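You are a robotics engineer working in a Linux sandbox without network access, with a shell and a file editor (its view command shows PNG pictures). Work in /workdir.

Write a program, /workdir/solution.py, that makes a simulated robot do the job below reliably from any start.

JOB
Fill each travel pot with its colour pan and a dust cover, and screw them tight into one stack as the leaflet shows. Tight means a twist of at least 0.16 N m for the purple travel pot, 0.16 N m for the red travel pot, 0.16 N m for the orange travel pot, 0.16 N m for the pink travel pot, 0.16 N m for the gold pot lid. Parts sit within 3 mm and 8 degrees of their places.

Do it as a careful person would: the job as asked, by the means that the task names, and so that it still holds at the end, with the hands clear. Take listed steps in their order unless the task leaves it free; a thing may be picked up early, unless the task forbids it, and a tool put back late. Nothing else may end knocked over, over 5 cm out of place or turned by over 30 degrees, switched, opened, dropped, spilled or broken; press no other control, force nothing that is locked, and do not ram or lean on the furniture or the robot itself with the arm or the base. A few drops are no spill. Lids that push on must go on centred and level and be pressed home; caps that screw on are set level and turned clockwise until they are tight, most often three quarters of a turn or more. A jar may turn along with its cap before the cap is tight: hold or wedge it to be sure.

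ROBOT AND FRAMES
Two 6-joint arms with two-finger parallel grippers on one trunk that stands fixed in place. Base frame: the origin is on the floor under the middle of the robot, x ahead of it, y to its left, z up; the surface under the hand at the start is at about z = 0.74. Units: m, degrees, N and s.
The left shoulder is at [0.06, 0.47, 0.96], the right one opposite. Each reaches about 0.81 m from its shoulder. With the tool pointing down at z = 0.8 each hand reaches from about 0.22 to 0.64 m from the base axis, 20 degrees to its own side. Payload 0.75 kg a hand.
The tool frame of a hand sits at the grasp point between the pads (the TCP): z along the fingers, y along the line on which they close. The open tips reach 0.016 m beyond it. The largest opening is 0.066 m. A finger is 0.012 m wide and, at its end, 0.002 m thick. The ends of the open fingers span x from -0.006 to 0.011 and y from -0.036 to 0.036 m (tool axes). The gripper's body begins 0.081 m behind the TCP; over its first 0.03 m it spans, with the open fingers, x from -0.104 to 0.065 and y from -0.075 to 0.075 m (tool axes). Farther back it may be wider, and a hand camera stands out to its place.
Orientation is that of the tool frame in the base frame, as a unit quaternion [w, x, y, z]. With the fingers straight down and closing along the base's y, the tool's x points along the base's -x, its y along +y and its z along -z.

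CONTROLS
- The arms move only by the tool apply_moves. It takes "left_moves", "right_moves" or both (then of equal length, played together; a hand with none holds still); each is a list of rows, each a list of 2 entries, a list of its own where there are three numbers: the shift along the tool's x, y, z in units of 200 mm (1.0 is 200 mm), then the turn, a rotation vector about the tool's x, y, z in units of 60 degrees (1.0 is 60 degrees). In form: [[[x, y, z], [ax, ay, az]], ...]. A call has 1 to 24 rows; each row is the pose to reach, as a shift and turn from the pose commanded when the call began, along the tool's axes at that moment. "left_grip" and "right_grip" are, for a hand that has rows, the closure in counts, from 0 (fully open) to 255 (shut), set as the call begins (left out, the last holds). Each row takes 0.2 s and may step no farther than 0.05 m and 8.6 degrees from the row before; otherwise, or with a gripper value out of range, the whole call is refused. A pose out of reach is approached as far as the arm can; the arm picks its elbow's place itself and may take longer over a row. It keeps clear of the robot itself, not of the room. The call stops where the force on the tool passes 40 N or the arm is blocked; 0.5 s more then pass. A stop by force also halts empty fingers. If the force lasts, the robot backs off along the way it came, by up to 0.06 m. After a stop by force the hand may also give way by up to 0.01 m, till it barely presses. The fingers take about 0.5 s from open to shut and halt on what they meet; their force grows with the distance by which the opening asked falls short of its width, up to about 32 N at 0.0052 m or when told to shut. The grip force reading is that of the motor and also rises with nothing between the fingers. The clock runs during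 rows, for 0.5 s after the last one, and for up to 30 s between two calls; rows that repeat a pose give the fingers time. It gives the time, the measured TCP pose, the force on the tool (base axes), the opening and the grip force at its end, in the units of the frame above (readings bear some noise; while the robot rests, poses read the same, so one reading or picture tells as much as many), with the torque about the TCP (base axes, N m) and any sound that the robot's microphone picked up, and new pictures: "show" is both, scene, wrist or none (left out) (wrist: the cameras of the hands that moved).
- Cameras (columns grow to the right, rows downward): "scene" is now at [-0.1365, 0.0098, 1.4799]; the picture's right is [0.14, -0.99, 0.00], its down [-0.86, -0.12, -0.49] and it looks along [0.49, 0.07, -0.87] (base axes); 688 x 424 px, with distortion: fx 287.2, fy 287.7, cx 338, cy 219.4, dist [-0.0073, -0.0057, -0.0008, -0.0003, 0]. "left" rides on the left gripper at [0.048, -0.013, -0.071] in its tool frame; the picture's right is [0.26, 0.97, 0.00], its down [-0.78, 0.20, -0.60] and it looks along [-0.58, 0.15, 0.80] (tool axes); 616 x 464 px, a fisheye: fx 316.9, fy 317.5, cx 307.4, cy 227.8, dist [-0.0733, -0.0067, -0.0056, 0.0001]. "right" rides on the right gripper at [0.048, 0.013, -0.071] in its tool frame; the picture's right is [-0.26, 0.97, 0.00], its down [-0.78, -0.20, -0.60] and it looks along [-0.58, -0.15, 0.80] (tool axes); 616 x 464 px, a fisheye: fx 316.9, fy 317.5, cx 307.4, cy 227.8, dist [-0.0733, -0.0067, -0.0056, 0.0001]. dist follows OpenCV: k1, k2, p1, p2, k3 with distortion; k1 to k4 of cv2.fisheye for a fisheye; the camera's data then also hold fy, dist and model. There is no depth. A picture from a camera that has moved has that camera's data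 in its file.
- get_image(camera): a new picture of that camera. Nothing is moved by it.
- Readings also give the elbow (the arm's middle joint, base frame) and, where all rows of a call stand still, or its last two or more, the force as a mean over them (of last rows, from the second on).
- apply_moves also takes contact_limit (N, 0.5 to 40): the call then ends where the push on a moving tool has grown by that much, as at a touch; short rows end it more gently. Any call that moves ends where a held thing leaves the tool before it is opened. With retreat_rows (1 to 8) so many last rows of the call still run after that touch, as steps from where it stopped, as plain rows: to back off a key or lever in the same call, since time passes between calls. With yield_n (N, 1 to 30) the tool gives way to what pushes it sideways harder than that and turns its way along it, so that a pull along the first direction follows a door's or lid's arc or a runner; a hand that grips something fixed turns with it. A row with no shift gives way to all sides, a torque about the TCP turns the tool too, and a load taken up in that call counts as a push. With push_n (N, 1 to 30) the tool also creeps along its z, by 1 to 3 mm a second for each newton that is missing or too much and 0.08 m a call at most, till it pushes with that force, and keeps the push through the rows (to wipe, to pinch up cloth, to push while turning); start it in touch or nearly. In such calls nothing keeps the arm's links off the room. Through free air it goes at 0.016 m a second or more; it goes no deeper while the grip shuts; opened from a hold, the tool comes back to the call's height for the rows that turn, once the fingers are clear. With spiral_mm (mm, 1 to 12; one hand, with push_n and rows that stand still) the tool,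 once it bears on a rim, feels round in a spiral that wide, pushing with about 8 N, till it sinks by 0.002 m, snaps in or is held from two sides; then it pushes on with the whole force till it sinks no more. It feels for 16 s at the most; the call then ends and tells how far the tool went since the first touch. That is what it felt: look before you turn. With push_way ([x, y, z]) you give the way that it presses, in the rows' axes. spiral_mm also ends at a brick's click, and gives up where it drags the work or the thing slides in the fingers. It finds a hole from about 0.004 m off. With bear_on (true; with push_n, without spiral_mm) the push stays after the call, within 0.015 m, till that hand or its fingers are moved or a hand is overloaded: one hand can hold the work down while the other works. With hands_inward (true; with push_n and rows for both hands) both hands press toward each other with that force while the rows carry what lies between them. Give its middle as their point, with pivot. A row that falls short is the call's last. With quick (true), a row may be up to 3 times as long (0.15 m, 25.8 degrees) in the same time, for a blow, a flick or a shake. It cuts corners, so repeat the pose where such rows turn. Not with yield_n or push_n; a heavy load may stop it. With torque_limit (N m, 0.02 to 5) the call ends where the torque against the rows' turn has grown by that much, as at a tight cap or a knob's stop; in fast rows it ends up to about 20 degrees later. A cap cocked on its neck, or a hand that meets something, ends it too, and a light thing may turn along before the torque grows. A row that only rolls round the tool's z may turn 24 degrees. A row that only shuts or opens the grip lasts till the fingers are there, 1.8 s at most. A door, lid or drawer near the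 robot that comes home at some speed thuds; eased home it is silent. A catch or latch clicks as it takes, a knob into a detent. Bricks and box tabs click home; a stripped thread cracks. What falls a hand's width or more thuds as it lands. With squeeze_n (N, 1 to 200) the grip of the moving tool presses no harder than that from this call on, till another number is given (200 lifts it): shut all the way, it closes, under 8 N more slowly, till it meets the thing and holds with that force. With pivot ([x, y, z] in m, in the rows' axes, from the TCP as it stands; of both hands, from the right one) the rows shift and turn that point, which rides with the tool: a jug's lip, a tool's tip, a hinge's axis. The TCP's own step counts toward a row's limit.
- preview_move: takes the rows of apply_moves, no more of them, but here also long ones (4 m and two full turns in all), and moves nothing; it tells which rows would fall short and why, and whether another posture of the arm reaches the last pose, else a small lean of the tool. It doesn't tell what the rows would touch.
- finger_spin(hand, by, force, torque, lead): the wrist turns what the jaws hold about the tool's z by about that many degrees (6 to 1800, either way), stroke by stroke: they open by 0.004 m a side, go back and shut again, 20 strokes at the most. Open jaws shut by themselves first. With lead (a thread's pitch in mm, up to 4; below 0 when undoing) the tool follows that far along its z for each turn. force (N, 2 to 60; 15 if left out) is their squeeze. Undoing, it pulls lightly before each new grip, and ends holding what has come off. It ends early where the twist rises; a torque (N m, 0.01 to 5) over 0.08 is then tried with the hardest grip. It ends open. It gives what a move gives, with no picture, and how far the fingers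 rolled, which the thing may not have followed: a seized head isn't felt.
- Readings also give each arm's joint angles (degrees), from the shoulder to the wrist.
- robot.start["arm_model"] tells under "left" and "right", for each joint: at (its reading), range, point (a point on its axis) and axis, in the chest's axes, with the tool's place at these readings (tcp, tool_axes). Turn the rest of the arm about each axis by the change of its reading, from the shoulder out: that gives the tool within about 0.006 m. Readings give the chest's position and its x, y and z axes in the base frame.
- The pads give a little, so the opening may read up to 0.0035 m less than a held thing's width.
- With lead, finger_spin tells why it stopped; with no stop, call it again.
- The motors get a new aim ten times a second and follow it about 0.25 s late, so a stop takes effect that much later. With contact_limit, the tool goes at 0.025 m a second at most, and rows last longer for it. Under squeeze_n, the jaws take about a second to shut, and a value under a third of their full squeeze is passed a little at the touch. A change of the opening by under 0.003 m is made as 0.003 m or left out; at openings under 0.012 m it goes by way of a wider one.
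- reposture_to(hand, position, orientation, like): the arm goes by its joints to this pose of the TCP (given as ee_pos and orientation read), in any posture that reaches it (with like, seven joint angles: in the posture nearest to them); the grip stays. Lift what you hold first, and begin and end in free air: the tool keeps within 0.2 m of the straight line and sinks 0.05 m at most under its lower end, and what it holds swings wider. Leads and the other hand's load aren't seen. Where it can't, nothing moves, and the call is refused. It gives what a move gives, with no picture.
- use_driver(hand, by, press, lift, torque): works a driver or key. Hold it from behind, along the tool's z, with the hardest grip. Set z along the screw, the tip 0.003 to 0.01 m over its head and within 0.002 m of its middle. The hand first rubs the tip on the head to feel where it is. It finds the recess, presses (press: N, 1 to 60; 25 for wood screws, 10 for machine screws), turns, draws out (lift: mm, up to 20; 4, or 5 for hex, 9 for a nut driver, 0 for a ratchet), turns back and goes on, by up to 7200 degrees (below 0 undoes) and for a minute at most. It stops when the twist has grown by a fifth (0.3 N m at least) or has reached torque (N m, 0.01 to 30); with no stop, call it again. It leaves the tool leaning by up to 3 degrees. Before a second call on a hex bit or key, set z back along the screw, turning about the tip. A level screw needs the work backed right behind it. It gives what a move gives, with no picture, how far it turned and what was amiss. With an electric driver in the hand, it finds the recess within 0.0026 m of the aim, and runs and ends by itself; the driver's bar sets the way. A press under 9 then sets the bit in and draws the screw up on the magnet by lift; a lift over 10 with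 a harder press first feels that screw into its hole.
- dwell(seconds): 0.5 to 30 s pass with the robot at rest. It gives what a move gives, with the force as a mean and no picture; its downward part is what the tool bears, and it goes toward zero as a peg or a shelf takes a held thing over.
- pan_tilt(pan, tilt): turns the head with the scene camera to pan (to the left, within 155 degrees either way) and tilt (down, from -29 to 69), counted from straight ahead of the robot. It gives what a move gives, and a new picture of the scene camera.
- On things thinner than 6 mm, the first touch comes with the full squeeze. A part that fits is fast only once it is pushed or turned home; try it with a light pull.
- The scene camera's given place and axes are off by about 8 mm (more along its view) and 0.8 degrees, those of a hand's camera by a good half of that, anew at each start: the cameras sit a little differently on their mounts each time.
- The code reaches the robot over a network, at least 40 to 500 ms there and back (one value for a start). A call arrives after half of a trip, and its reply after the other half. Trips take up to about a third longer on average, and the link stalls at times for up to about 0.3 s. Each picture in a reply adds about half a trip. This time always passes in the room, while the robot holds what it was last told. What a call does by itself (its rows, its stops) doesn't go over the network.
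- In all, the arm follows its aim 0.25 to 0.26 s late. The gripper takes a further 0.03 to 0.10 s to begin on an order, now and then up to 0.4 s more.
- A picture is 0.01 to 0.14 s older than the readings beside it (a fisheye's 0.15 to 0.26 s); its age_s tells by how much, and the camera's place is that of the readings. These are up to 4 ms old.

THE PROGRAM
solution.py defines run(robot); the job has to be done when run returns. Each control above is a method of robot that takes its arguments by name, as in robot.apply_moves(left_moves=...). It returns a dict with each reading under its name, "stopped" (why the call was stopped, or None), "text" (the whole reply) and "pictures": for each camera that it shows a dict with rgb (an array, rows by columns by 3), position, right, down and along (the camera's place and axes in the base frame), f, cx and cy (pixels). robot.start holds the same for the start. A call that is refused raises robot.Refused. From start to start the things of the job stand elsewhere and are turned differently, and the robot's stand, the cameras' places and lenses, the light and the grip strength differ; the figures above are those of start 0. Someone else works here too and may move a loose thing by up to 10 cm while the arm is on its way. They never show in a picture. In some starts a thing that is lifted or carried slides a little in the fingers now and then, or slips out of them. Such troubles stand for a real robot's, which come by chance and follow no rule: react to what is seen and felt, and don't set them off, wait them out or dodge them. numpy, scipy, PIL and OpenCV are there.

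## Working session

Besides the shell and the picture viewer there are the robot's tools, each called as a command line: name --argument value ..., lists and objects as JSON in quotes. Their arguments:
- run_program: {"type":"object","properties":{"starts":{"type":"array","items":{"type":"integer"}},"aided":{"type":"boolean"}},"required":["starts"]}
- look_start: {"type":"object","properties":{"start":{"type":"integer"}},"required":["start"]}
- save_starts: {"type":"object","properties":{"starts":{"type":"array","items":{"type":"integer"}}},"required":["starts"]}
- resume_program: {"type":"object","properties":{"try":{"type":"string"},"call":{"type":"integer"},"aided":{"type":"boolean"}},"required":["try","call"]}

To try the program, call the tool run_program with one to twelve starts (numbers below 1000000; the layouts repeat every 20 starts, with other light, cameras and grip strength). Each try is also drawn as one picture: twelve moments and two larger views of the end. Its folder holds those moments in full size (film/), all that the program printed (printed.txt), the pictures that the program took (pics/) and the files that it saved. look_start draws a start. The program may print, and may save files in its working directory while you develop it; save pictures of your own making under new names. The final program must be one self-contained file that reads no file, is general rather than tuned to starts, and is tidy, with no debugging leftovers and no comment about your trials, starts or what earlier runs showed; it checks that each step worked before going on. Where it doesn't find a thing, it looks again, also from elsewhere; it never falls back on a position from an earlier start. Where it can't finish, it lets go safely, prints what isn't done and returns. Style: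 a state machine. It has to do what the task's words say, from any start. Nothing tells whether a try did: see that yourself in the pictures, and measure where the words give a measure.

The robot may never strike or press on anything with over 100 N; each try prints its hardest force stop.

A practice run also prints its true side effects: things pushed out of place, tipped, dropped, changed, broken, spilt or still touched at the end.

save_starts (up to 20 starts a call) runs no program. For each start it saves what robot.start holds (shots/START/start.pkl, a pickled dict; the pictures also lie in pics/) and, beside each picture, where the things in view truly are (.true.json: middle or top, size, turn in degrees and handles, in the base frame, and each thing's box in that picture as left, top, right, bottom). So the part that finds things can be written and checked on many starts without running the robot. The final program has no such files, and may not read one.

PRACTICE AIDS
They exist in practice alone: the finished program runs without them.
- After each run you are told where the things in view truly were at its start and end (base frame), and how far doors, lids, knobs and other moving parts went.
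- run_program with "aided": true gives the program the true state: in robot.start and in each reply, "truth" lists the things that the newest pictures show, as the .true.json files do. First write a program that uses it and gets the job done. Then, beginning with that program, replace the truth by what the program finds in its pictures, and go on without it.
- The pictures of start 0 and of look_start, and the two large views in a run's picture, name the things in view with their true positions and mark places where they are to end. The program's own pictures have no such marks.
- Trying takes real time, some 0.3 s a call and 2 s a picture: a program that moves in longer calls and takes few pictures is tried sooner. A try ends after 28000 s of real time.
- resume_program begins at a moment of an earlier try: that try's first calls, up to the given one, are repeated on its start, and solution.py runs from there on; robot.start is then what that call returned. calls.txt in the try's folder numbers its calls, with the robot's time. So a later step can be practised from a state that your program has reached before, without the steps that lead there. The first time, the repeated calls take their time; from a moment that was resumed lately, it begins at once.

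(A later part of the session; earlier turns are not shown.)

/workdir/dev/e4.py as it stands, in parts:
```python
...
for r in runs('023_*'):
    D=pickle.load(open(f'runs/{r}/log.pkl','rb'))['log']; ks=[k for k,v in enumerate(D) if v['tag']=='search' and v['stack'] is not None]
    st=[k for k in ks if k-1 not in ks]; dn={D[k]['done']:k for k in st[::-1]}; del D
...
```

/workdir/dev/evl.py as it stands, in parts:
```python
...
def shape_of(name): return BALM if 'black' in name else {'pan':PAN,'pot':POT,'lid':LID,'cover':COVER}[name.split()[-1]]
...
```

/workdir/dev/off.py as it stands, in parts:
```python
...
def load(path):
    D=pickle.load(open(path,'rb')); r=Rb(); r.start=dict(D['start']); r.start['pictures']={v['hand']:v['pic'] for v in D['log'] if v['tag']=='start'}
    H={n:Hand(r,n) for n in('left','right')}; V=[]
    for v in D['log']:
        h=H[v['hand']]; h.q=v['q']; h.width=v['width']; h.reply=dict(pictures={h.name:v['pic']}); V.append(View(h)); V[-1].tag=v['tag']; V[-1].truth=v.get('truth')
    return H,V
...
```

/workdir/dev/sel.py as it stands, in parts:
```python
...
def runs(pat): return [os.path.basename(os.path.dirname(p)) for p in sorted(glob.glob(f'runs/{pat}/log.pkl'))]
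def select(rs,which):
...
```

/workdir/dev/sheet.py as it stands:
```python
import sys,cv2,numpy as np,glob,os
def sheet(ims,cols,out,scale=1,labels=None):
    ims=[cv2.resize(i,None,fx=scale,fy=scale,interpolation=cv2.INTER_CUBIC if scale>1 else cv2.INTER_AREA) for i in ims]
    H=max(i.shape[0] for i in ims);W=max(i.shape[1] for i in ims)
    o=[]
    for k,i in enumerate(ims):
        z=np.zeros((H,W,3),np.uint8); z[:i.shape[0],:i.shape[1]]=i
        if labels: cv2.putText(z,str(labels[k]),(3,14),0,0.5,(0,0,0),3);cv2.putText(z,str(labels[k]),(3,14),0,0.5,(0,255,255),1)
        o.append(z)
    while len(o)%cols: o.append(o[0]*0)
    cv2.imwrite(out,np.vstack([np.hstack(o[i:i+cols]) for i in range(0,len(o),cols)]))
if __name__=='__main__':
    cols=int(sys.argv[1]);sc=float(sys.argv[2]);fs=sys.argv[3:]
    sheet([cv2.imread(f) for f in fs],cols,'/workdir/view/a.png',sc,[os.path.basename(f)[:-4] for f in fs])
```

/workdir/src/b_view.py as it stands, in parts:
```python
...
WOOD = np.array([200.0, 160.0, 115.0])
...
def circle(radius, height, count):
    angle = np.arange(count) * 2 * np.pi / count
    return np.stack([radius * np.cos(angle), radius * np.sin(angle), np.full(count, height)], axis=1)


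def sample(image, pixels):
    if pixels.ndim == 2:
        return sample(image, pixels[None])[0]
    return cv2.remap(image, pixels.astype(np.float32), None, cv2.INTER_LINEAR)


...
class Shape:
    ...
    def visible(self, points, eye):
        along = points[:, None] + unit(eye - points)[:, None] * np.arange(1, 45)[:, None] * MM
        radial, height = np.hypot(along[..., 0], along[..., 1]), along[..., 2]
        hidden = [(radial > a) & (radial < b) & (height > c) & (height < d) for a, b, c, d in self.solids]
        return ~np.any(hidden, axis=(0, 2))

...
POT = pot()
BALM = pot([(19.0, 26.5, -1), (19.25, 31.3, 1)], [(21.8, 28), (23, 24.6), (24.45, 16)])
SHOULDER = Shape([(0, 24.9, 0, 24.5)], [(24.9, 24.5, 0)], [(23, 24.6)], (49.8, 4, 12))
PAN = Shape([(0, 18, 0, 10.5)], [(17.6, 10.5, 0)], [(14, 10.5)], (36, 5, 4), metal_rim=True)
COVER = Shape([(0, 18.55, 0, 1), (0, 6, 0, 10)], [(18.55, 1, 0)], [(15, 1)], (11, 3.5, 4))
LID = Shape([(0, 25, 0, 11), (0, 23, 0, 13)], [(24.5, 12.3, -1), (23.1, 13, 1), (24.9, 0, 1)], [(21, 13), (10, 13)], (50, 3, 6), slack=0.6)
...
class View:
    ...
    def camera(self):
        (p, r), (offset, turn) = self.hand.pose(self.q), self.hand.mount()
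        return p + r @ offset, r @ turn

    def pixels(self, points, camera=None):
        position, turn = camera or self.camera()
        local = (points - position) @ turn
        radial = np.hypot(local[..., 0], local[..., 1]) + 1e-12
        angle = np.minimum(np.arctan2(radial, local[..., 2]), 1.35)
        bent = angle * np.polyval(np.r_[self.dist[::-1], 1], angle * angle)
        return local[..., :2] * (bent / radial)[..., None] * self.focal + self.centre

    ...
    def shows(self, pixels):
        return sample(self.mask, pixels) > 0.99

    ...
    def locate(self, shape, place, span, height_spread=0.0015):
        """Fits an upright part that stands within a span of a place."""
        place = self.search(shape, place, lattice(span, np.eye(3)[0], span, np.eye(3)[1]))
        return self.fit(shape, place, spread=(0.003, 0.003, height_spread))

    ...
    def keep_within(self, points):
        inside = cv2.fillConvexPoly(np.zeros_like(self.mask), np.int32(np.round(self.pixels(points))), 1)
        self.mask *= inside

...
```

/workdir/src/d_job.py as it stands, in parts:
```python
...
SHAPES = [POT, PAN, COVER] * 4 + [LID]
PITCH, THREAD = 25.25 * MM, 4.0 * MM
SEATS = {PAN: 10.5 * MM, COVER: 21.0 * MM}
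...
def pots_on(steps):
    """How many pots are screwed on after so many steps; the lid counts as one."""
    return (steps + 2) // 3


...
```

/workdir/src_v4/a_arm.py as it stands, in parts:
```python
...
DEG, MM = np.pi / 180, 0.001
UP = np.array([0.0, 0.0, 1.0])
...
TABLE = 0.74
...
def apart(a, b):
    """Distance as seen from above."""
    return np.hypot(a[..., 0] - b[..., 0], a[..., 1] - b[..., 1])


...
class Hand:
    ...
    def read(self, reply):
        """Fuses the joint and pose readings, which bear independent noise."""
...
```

```bash
cd /workdir && cat dev/sel.py; cat > dev/x1.py <<'EOF'
exec(open('dev/off.py').read())
import os
rows=[]
for s in sorted(map(int,os.listdir('shots'))):
    S=pickle.load(open(f'shots/{s}/start.pkl','rb'))
    for n in('left','right'):
        im=cv2.GaussianBlur(S['pictures'][n]['rgb'].astype(np.float32),(0,0),0.7)
        hue,sat,val=cv2.split(cv2.cvtColor(im/255,cv2.COLOR_RGB2HSV))
        wood=(abs(hue-34)<14)&(abs(sat-0.38)<0.2)&(val>0.3)
        m=np.median(im[wood],axis=0); raw=S['pictures'][n]['rgb'].astype(np.float32)
        g=(raw-im)[wood].std()
        rows.append((m[1],s,n,m,(im[wood][:,0]>250).mean(),wood.sum(),g))
rows.sort(key=lambda r:r[0])
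for r in rows[:8]+rows[len(rows)//2-1:len(rows)//2+1]+rows[-16:]: print(r[1],r[2],r[3].round(),'clip %.2f'%r[4],r[5],'grain %.1f'%r[6])
M=np.array([r[3] for r in rows if r[4]<0.1]); print(len(rows),'R/G',np.percentile(M[:,0]/M[:,1],[0,5,50,95,100]),'B/G',np.percentile(M[:,2]/M[:,1],[0,5,50,95,100]),'grain',np.percentile([r[6] for r in rows],[0,50,95,100]))
EOF
python3 dev/x1.py
```

```text
import sys,os
exec(open('dev/evl.py').read().split("import os\nRUNS")[0])
def runs(pat): return [os.path.basename(os.path.dirname(p)) for p in sorted(glob.glob(f'runs/{pat}/log.pkl'))]
def select(rs,which):
    for r in rs:
        cache='dev/off_%s.npy'%r
        if not os.path.exists(cache): np.save(cache,offset(rload(r+'/',lambda k,v:v['tag']=='survey')[1]))
        c=np.load(cache); H,V=rload(r+'/',which)
        for k,v in V.items():
            v.run,v.k=r,k; v.id=f'{r[1:3]}_{r[9:]}:{k}'
            v.T=[(n,p+np.r_[1,p[:2]]@c,t) for n,p,t in truths(v)]
            for t in v.T:
                if t[1][2]<TABLE+0.002: t[1][2]=TABLE
            v.hand.q,v.hand.width=v.q,v.width
            yield v
def tile(v,fits,at,size=300,span=0.04):
    d=np.linalg.norm(at-v.camera()[0]); Hh=int(317*span/d); sc=size/(2*Hh)
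    c=np.round(v.pixels(at[None])[0]).astype(int)
    im=cv2.copyMakeBorder(cv2.cvtColor(v.rgb,cv2.COLOR_RGB2BGR),Hh+200,Hh+200,Hh+200,Hh+200,0)[c[1]+200:c[1]+200+2*Hh,c[0]+200:c[0]+200+2*Hh]
    im=cv2.resize(im,(size,size),interpolation=cv2.INTER_CUBIC)
    for f,col in zip(fits,((0,255,0),(255,0,255),(255,255,0))):
        if f is None: continue
        T=upright(f.axis); px=v.pixels(f.shape.outline(T.T@(v.camera()[0]-f.place),48)@T.T+f.place)
        for u,sh in zip((px-c+Hh+0.5)*sc-0.5,v.shows(px)): cv2.circle(im,tuple(np.round(u*16).astype(int).tolist()),14,col if sh else (255,100,0),-1,cv2.LINE_AA,4)
    return im
def mk(v,shape,place,axis=UP): return Fit(v,shape,place,axis,0,np.eye(3))
390 left [112.  86.  61.] clip 0.00 42352 grain 1.6
315 left [135. 105.  75.] clip 0.00 53244 grain 3.4
358 left [134. 107.  76.] clip 0.00 62511 grain 1.2
346 right [138. 112.  78.] clip 0.00 97095 grain 2.0
346 left [141. 113.  80.] clip 0.00 57598 grain 2.5
336 left [144. 113.  80.] clip 0.00 56219 grain 2.3
382 right [135. 114.  89.] clip 0.00 130979 grain 1.7
376 left [140. 114.  87.] clip 0.00 42564 grain 1.0
386 right [182. 144. 100.] clip 0.00 107442 grain 1.5
312 left [181. 144. 104.] clip 0.00 76102 grain 2.8
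307 left [207. 170. 119.] clip 0.07 76558 grain 2.1
380 right [204. 171. 127.] clip 0.00 125620 grain 2.0
1 right [217. 171. 122.] clip 0.13 127982 grain 2.5
321 left [189. 171. 136.] clip 0.00 48966 grain 1.8
317 right [207. 172. 129.] clip 0.09 131460 grain 3.2
327 right [213. 172. 124.] clip 0.03 123346 grain 3.1
332 right [208. 173. 126.] clip 0.03 146760 grain 1.7
14 right [213. 173. 125.] clip 0.02 137115 grain 4.1
369 right [221. 174. 126.] clip 0.07 164667 grain 2.0
397 right [207. 175. 138.] clip 0.01 132951 grain 2.5
0 right [200. 175. 137.] clip 0.00 106981 grain 4.2
379 left [219. 180. 138.] clip 0.18 71232 grain 2.1
372 left [225. 184. 132.] clip 0.15 80342 grain 3.6
10 right [217. 186. 144.] clip 0.04 115565 grain 2.5
319 right [245. 195. 139.] clip 0.43 132576 grain 2.8
202 left [254. 212. 153.] clip 0.65 44436 grain 3.5
240 R/G [1.1  1.16 1.23 1.28 1.32] B/G [0.68 0.7  0.73 0.78 0.84] grain [1.04 2.33 4.08 4.9 ]
```

```bash
cd /workdir && cat dev/evl.py | head -40; python3 - <<'EOF'
import cv2,sys
sys.path.insert(0,'dev')
from sheet import sheet
sheet([cv2.imread(f'shots/{s}/pics/000_{n}.png') for s,n in((390,'left'),(315,'left'),(319,'right'),(202,'left'),(202,'right'),(321,'left'))],3,'view/a.png',1,['390','315','319','202l','202r','321'])
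EOF
```

```text
import sys
exec(open('dev/rl.py').read().split("if __name__")[0])
np.set_printoptions(precision=1,suppress=True,linewidth=200)
def short(n):
    if 'dust' in n: return 'cover'
    if 'gold' in n: return 'lid'
    if 'travel' in n or 'balm' in n or 'colour pan' in n: return n.split()[0]+' '+n.split()[-1]
def shape_of(name): return BALM if 'black' in name else {'pan':PAN,'pot':POT,'lid':LID,'cover':COVER}[name.split()[-1]]
def truths(v): return [(short(t['name']),np.array(t['centre'])-UP*shape_of(short(t['name'])).height/2,t['tilt']) for t in v.log['truth'] or [] if short(t['name'])]
def offset(V):
    d=[]
    for v in V.values():
        if v.tag=='survey':
            for f in v.detect():
                T=[p for n,p,_ in truths(v) if n==f.name and apart(p,f.place)<0.02]
                if T: d.append(np.r_[f.place[:2]-T[0][:2],0,T[0][:2]])
    d=np.array(d); A=np.c_[np.ones(len(d)),d[:,3:]]
    c=np.linalg.lstsq(A,d[:,:3],rcond=None)[0]
    return c
def loadall(runs):
    out=[]
    for r in runs:
        H,V=rload(r)
        cache='dev/off_%s.npy'%r
        if not os.path.exists(cache): np.save(cache,offset(V))
        c=np.load(cache)
        for k,v in V.items():
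            v.run,v.k=r,k
            v.T=[(n,p+np.r_[1,p[:2]]@c,t) for n,p,t in truths(v)]
            for t in v.T:
                if t[1][2]<TABLE+0.002: t[1][2]=TABLE
            out.append(v)
    return out
def mkload(v):
    name,foot,axis=v.log['load']; ld=Load.__new__(Load); ld.part=Part(name,shape_of(name),None); ld.foot,ld.axis=foot.copy(),axis.copy(); v.hand.load=ld; v.hand.q=v.q; v.hand.width=v.width
    return ld
import os
RUNS=[os.path.basename(p) for p in sorted(glob.glob('runs/02[02]_*'))]
```

View /workdir/view/a.png

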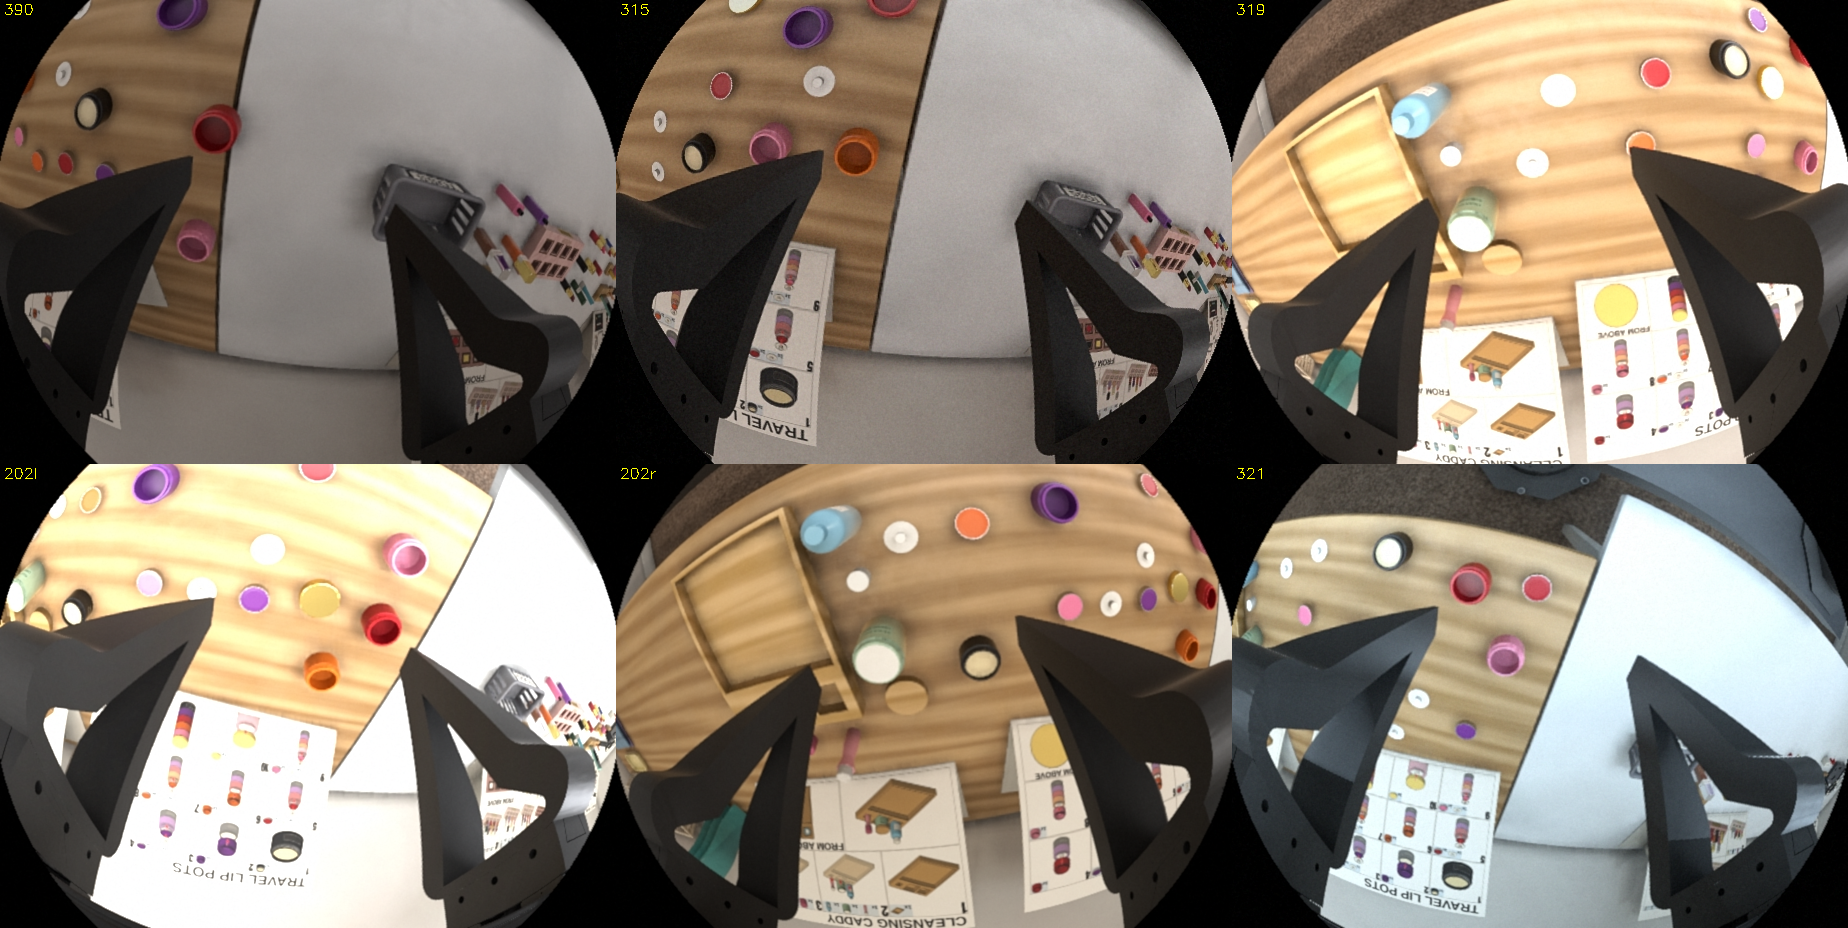

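```bash
cd /workdir && cat > dev/c1.py <<'EOF'
exec(open('dev/sel.py').read())
PTS={POT:[(20.5,31.3),(24.45,8),(24.45,16),(19.2,26),(19.2,19),(10,8),(23.3,24.6),(21.8,28)],PAN:[(14,10.5),(7,10.5),(17.6,10.5),(18,5)],COVER:[(15,1),(10,1),(3,10)],LID:[(21,13),(10,13),(25,6)],BALM:[(21.8,28),(23,24.6),(24.45,16),(7,29),(14,28)]}
rs=[r for p in('02[2-8]*',) for r in runs(p)]; a=int(sys.argv[1]); out=[]
for r in rs[a::2]:
    D=pickle.load(open(f'runs/{r}/log.pkl','rb'))['log']
    if not D[-1]['truth']: continue
    ks=[k for k,v in enumerate(D) if v['tag']=='survey'][:(40 if '202' in r else 12)]+[k for k,v in enumerate(D) if v['tag'] in('pick',)][:30]+[k for k,v in enumerate(D) if v['tag']=='inspect'][:13]; del D
    try:
      for v in select([r],set(ks)) if '202' not in r else [None]:
        if v is None: break
        eye=v.camera()[0]; items=[]
        for n,t,tilt in v.T:
            sh=shape_of(n)
            if tilt>5: continue
            if v.tag=='inspect':
                if not(sh in(PAN,COVER) and SHAPES[v.log['done']] is sh and apart(t,v.log['stack'])<0.01 and abs(t[2]-TABLE-pots_on(v.log['done'])*PITCH-SEATS[sh])<0.004): continue
                top=t-SEATS[sh]*UP; f=v.locate(SHOULDER,top,0.004,0.003)
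                if not f: continue
                v.keep_within(f.place+circle(0.0185,POT.height,40)); f=v.locate(sh,f.place+SEATS[sh]*UP,0.002,0.003)
            else:
                if t[2]>TABLE or apart(t,eye)>1.3*(eye[2]-TABLE-0.015) or v.shows(v.pixels(t+circle(sh.radius,sh.height,16))).mean()<0.5: continue
                if v.log['stack'] is not None and apart(t,v.log['stack'])<0.11: continue
                f=v.locate(sh,t,0.003)
            if not f or f.support<0.55 or apart(f.place,t)>0.005: continue
            S=[]
            for rad,h in PTS[sh]+[(sh.radius/MM+6,0)]:
                P=circle(rad*MM,h*MM,32); px=v.pixels(f.place+P); ok=sh.visible(P,eye-f.place)&v.shows(px)
                S.append(np.where(ok[:,None],sample(v.image,px),np.nan))
            items.append((n,np.float16(S),f.support,np.linalg.norm(t-eye)))
        if items: out.append(dict(id=v.id,tag=v.tag,small=np.uint8(v.image[::6,::6].round()),items=items))
    except Exception as e: print(r,repr(e))
pickle.dump(out,open(f'dev/col{a}.pkl','wb')); print(len(out),sum(len(o['items']) for o in out))
EOF
(python3 dev/c1.py 0 & python3 dev/c1.py 1; wait) 2>&1 | tail
```

```text
854 2147
884 2206
```

```bash
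cd /workdir && cat > dev/c2.py <<'EOF'
exec(open('dev/off.py').read())
R=pickle.load(open('dev/col0.pkl','rb'))+pickle.load(open('dev/col1.pkl','rb'))
def balance(im):
    red,green,blue=im.reshape(-1,3).T
    like=(blue>0.6*green)&(blue<0.88*green)&(red>np.minimum(1.05*green,250))&(red<1.42*green)
    wood=like&(green>0.6*np.percentile(green[like],90))
    plain=wood&(red<250)
    return np.median(green[wood])*np.array([np.median(red[plain]/green[plain]),1,np.median(blue[plain]/green[plain])]),wood.mean(),plain.sum()
for r in R: r['wood'],r['share'],_=balance(np.float32(r['small']))
if __name__=='__main__' and sys.argv[-1]=='stats':
    W=np.array([r['wood'] for r in R]); print('G',np.percentile(W[:,1],[0,1,50,99,100]),'R/G',np.percentile(W[:,0]/W[:,1],[0,1,50,99,100]),'B/G',np.percentile(W[:,2]/W[:,1],[0,1,50,99,100]),'share',np.percentile([r['share'] for r in R],[0,1,50]))
    from collections import defaultdict
    C=defaultdict(list)
    for r in R:
        for n,S,sup,d in r['items']:
            S=np.float32(S)
            for k in range(len(S)):
                ok=~np.isnan(S[k,:,0])
                if ok.sum()>=6:
                    m=np.median(S[k,ok],axis=0)
                    if m.max()<250 or 'cover' in n or 'lid' in n: C[(n+('*' if r['tag']=='inspect' else ''),k)].append(m*WOOD/r['wood'])
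    for (n,k),m in sorted(C.items()):
        if k==(len({k2 for n2,k2 in C if n2==n})-1) and n!='cover': continue
        if 'pot' in n and k in(1,6,7): continue
        m=np.float32(m); hsv=cv2.cvtColor(m[:,None]/255,cv2.COLOR_RGB2HSV)[:,0]; hsv[:,0]=(hsv[:,0]+120)%360-120
        q=[0.5,5,50,95,99.5]
        print(n,k,len(m),np.median(m,0).round(),'H',np.percentile(hsv[:,0],q).round(),'S',np.percentile(hsv[:,1],q),'V',np.percentile(hsv[:,2],q))
EOF
python3 dev/c2.py stats
```

```text
G [ 98.   106.   139.   180.81 204.  ] R/G [1.07 1.14 1.23 1.31 1.35] B/G [0.65 0.66 0.73 0.79 0.86] share [0.09 0.1  0.42]
black pot 0 260 [43. 37. 33.] H [ 2. 12. 23. 32. 39.] S [0.05 0.09 0.2  0.31 0.35] V [0.13 0.14 0.17 0.27 0.33]
black pot 2 115 [43. 33. 23.] H [25. 27. 30. 32. 34.] S [0.38 0.4  0.47 0.51 0.53] V [0.14 0.15 0.17 0.22 0.24]
black pot 3 223 [262. 240. 191.] H [37. 39. 41. 44. 47.] S [0.18 0.21 0.27 0.31 0.32] V [0.78 0.83 1.03 1.12 1.15]
black pot 4 264 [238. 216. 172.] H [36. 38. 40. 42. 43.] S [0.21 0.24 0.28 0.31 0.33] V [0.7  0.73 0.93 1.02 1.11]
cover 0 1170 [268. 258. 247.] H [-58.  26.  34.  49. 213.] S [0.01 0.02 0.08 0.14 0.38] V [0.85 0.94 1.05 1.16 1.24]
cover 1 1169 [256. 247. 235.] H [ 16.  28.  34.  43. 212.] S [0.01 0.04 0.08 0.13 0.38] V [0.81 0.88 1.01 1.1  1.18]
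cover 2 1165 [270. 262. 251.] H [-68.  22.  34.  53. 220.] S [0.01 0.02 0.07 0.14 0.38] V [0.85 0.94 1.06 1.18 1.25]
cover 3 1170 [201. 161. 115.] H [28. 30. 32. 33. 34.] S [0.35 0.39 0.42 0.47 0.64] V [0.64 0.71 0.79 0.86 0.91]
cover* 0 179 [186. 174. 165.] H [15. 19. 27. 30. 32.] S [0.05 0.07 0.11 0.15 0.16] V [0.65 0.67 0.73 0.8  0.83]
cover* 1 179 [203. 191. 182.] H [19. 21. 28. 32. 33.] S [0.05 0.06 0.1  0.13 0.15] V [0.7  0.72 0.79 0.86 0.89]
lid 0 346 [229. 196. 113.] H [ 17.  36.  43.  54. 165.] S [0.02 0.08 0.51 0.54 0.55] V [0.64 0.66 0.9  1.17 1.3 ]
lid 1 346 [229. 197. 111.] H [ -9.  31.  43.  57. 215.] S [0.01 0.04 0.51 0.55 0.56] V [0.43 0.61 0.9  1.19 1.31]
lid 2 335 [151. 107.  49.] H [30. 32. 34. 36. 38.] S [0.46 0.51 0.67 0.74 0.77] V [0.47 0.51 0.59 0.67 0.73]
orange pan 0 190 [259. 129.  72.] H [15. 16. 18. 20. 21.] S [0.55 0.57 0.72 0.81 0.82] V [0.87 0.91 1.02 1.12 1.16]
orange pan 1 176 [264. 131.  72.] H [15. 16. 18. 20. 20.] S [0.51 0.58 0.74 0.82 0.84] V [0.86 0.9  1.04 1.15 1.19]
orange pan 2 226 [224. 176. 148.] H [18. 19. 23. 28. 39.] S [0.14 0.22 0.33 0.46 0.51] V [0.67 0.71 0.88 1.02 1.08]
orange pan 3 224 [138. 108.  78.] H [21. 26. 30. 32. 32.] S [0.26 0.32 0.44 0.49 0.52] V [0.44 0.48 0.54 0.67 0.79]
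orange pan* 0 45 [171.  75.  46.] H [12. 13. 15. 17. 19.] S [0.61 0.64 0.74 0.83 0.86] V [0.61 0.62 0.67 0.72 0.79]
orange pan* 1 44 [221. 105.  63.] H [14. 15. 16. 17. 18.] S [0.62 0.66 0.71 0.78 0.82] V [0.79 0.8  0.87 0.92 1.  ]
orange pan* 2 45 [150. 119. 109.] H [ 7.  8. 14. 19. 20.] S [0.13 0.19 0.27 0.47 0.53] V [0.42 0.44 0.59 0.77 0.78]
orange pan* 3 4 [82. 70. 66.] H [ 6.  7. 11. 20. 21.] S [0.17 0.17 0.21 0.43 0.46] V [0.26 0.26 0.32 0.45 0.46]
orange pot 0 279 [248. 139.  66.] H [18. 21. 23. 25. 26.] S [0.41 0.54 0.73 0.8  0.82] V [0.83 0.86 0.97 1.1  1.15]
orange pot 2 115 [160.  73.  23.] H [21. 21. 22. 23. 23.] S [0.83 0.84 0.86 0.88 0.9 ] V [0.51 0.55 0.63 0.71 0.75]
orange pot 3 279 [138.  51.   6.] H [17. 19. 20. 22. 22.] S [0.81 0.87 0.96 0.98 0.98] V [0.41 0.45 0.54 0.66 0.76]
orange pot 8 279 [166. 129.  92.] H [25. 27. 29. 31. 32.] S [0.23 0.4  0.44 0.48 0.5 ] V [0.54 0.57 0.65 0.72 0.77]
pink pan 0 255 [266. 154. 184.] H [-25. -20. -17. -14. -11.] S [0.28 0.35 0.43 0.48 0.49] V [0.9  0.94 1.04 1.14 1.19]
pink pan 1 237 [269. 153. 185.] H [-27. -20. -17. -14. -13.] S [0.27 0.35 0.43 0.48 0.49] V [0.87 0.93 1.05 1.18 1.2 ]
pink pan 2 326 [224. 170. 167.] H [-6. -3.  4. 14. 21.] S [0.08 0.15 0.25 0.33 0.35] V [0.7  0.74 0.88 1.02 1.07]
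pink pan 3 326 [134. 104.  74.] H [17. 23. 30. 32. 33.] S [0.21 0.3  0.45 0.51 0.53] V [0.4  0.45 0.52 0.66 0.77]
pink pan* 0 43 [176.  88. 112.] H [-18. -18. -15. -13. -12.] S [0.42 0.43 0.48 0.52 0.53] V [0.62 0.63 0.69 0.78 0.79]
pink pan* 1 40 [225. 119. 149.] H [-19. -19. -17. -14. -13.] S [0.4  0.41 0.47 0.5  0.51] V [0.8  0.8  0.88 0.97 0.99]
pink pan* 2 43 [150. 119. 123.] H [-20. -16.  -8.   1.   5.] S [0.09 0.11 0.2  0.37 0.4 ] V [0.39 0.41 0.59 0.81 0.88]
pink pan* 3 7 [103.  79.  81.] H [-13. -13.  -9.   8.  13.] S [0.1  0.11 0.22 0.3  0.3 ] V [0.29 0.3  0.4  0.63 0.7 ]
pink pot 0 280 [260. 169. 189.] H [-20. -18. -13.  -8.  -4.] S [0.19 0.27 0.35 0.38 0.4 ] V [0.78 0.85 1.02 1.14 1.22]
pink pot 2 112 [164.  88.  93.] H [-11.  -9.  -4.  -0.   1.] S [0.43 0.44 0.46 0.49 0.52] V [0.55 0.56 0.64 0.74 0.77]
pink pot 3 302 [146.  67.  84.] H [-18. -16. -13. -11. -10.] S [0.43 0.49 0.53 0.57 0.58] V [0.45 0.49 0.57 0.69 0.84]
pink pot 8 304 [166. 129.  95.] H [20. 25. 29. 30. 32.] S [0.22 0.38 0.43 0.47 0.51] V [0.5  0.57 0.65 0.73 0.82]
purple pan 0 246 [139.  79. 147.] H [-74. -73. -68. -59. -54.] S [0.25 0.32 0.45 0.55 0.57] V [0.47 0.49 0.58 0.68 0.81]
purple pan 1 246 [143.  79. 152.] H [-74. -73. -69. -63. -55.] S [0.26 0.33 0.48 0.56 0.58] V [0.46 0.49 0.6  0.71 0.82]
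purple pan 2 246 [186. 156. 160.] H [-36. -22.  -8.  10.  19.] S [0.08 0.11 0.17 0.27 0.28] V [0.58 0.61 0.73 0.9  0.98]
purple pan 3 240 [133. 105.  75.] H [20. 27. 30. 32. 34.] S [0.21 0.31 0.43 0.47 0.49] V [0.45 0.47 0.52 0.62 0.7 ]
purple pan* 0 49 [85. 52. 91.] H [-76. -74. -70. -64. -64.] S [0.32 0.36 0.41 0.51 0.52] V [0.33 0.33 0.36 0.4  0.49]
purple pan* 1 49 [116.  72. 125.] H [-76. -73. -69. -65. -64.] S [0.36 0.36 0.42 0.51 0.52] V [0.45 0.45 0.49 0.53 0.61]
purple pan* 2 49 [141. 129. 136.] H [-75. -67. -41. -13.  -1.] S [0.06 0.06 0.08 0.11 0.11] V [0.41 0.46 0.55 0.71 0.77]
purple pan* 3 11 [101.  92.  99.] H [-70. -69. -48. -35. -35.] S [0.05 0.05 0.09 0.18 0.18] V [0.27 0.28 0.4  0.61 0.68]
purple pot 0 248 [146.  81. 161.] H [-78. -76. -71. -55. -50.] S [0.21 0.28 0.47 0.55 0.58] V [0.47 0.5  0.63 0.73 0.85]
purple pot 2 87 [86. 42. 80.] H [-72. -65. -50. -44. -42.] S [0.48 0.49 0.51 0.54 0.55] V [0.29 0.3  0.34 0.4  0.45]
purple pot 3 242 [55. 20. 68.] H [-80. -79. -76. -71. -67.] S [0.58 0.65 0.71 0.76 0.79] V [0.2  0.21 0.27 0.35 0.42]
purple pot 8 247 [163. 128.  96.] H [20. 26. 29. 32. 33.] S [0.16 0.36 0.41 0.46 0.48] V [0.53 0.57 0.64 0.71 0.78]
red pan 0 288 [201.  69.  71.] H [-3. -2. -1.  2.  5.] S [0.45 0.52 0.65 0.74 0.8 ] V [0.67 0.7  0.79 0.87 0.95]
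red pan 1 286 [208.  71.  74.] H [-3. -2. -1.  1.  5.] S [0.41 0.5  0.66 0.75 0.8 ] V [0.66 0.7  0.82 0.9  0.95]
red pan 2 287 [213. 167. 152.] H [ 5. 11. 15. 20. 26.] S [0.1  0.19 0.29 0.47 0.55] V [0.69 0.7  0.84 1.   1.09]
red pan 3 286 [132. 103.  74.] H [20. 25. 30. 32. 33.] S [0.25 0.33 0.45 0.51 0.65] V [0.43 0.45 0.52 0.63 0.85]
red pan* 0 46 [124.  46.  47.] H [-2. -2. -1.  0.  1.] S [0.51 0.53 0.62 0.69 0.69] V [0.43 0.44 0.48 0.53 0.58]
red pan* 1 46 [166.  65.  66.] H [-2. -1. -1.  0.  0.] S [0.55 0.56 0.61 0.68 0.7 ] V [0.58 0.59 0.65 0.7  0.75]
red pan* 2 46 [147. 120. 118.] H [-4. -2.  4. 11. 13.] S [0.1  0.12 0.18 0.23 0.3 ] V [0.41 0.48 0.58 0.68 0.75]
red pan* 3 13 [86. 68. 66.] H [ 0.  0.  5. 11. 13.] S [0.11 0.13 0.27 0.36 0.41] V [0.19 0.22 0.34 0.48 0.51]
red pot 0 278 [207.  63.  62.] H [-2. -2. -0.  4.  6.] S [0.39 0.49 0.69 0.76 0.79] V [0.61 0.69 0.81 0.92 1.01]
red pot 2 124 [128.  32.  24.] H [2. 3. 4. 6. 7.] S [0.77 0.78 0.8  0.84 0.89] V [0.38 0.44 0.5  0.57 0.62]
red pot 3 278 [99.  7. 10.] H [-6. -3. -2. -1.  1.] S [0.82 0.87 0.93 0.95 0.96] V [0.31 0.33 0.39 0.48 0.58]
red pot 8 279 [164. 128.  93.] H [24. 27. 29. 31. 33.] S [0.34 0.39 0.43 0.48 0.65] V [0.52 0.56 0.64 0.73 0.78]
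```

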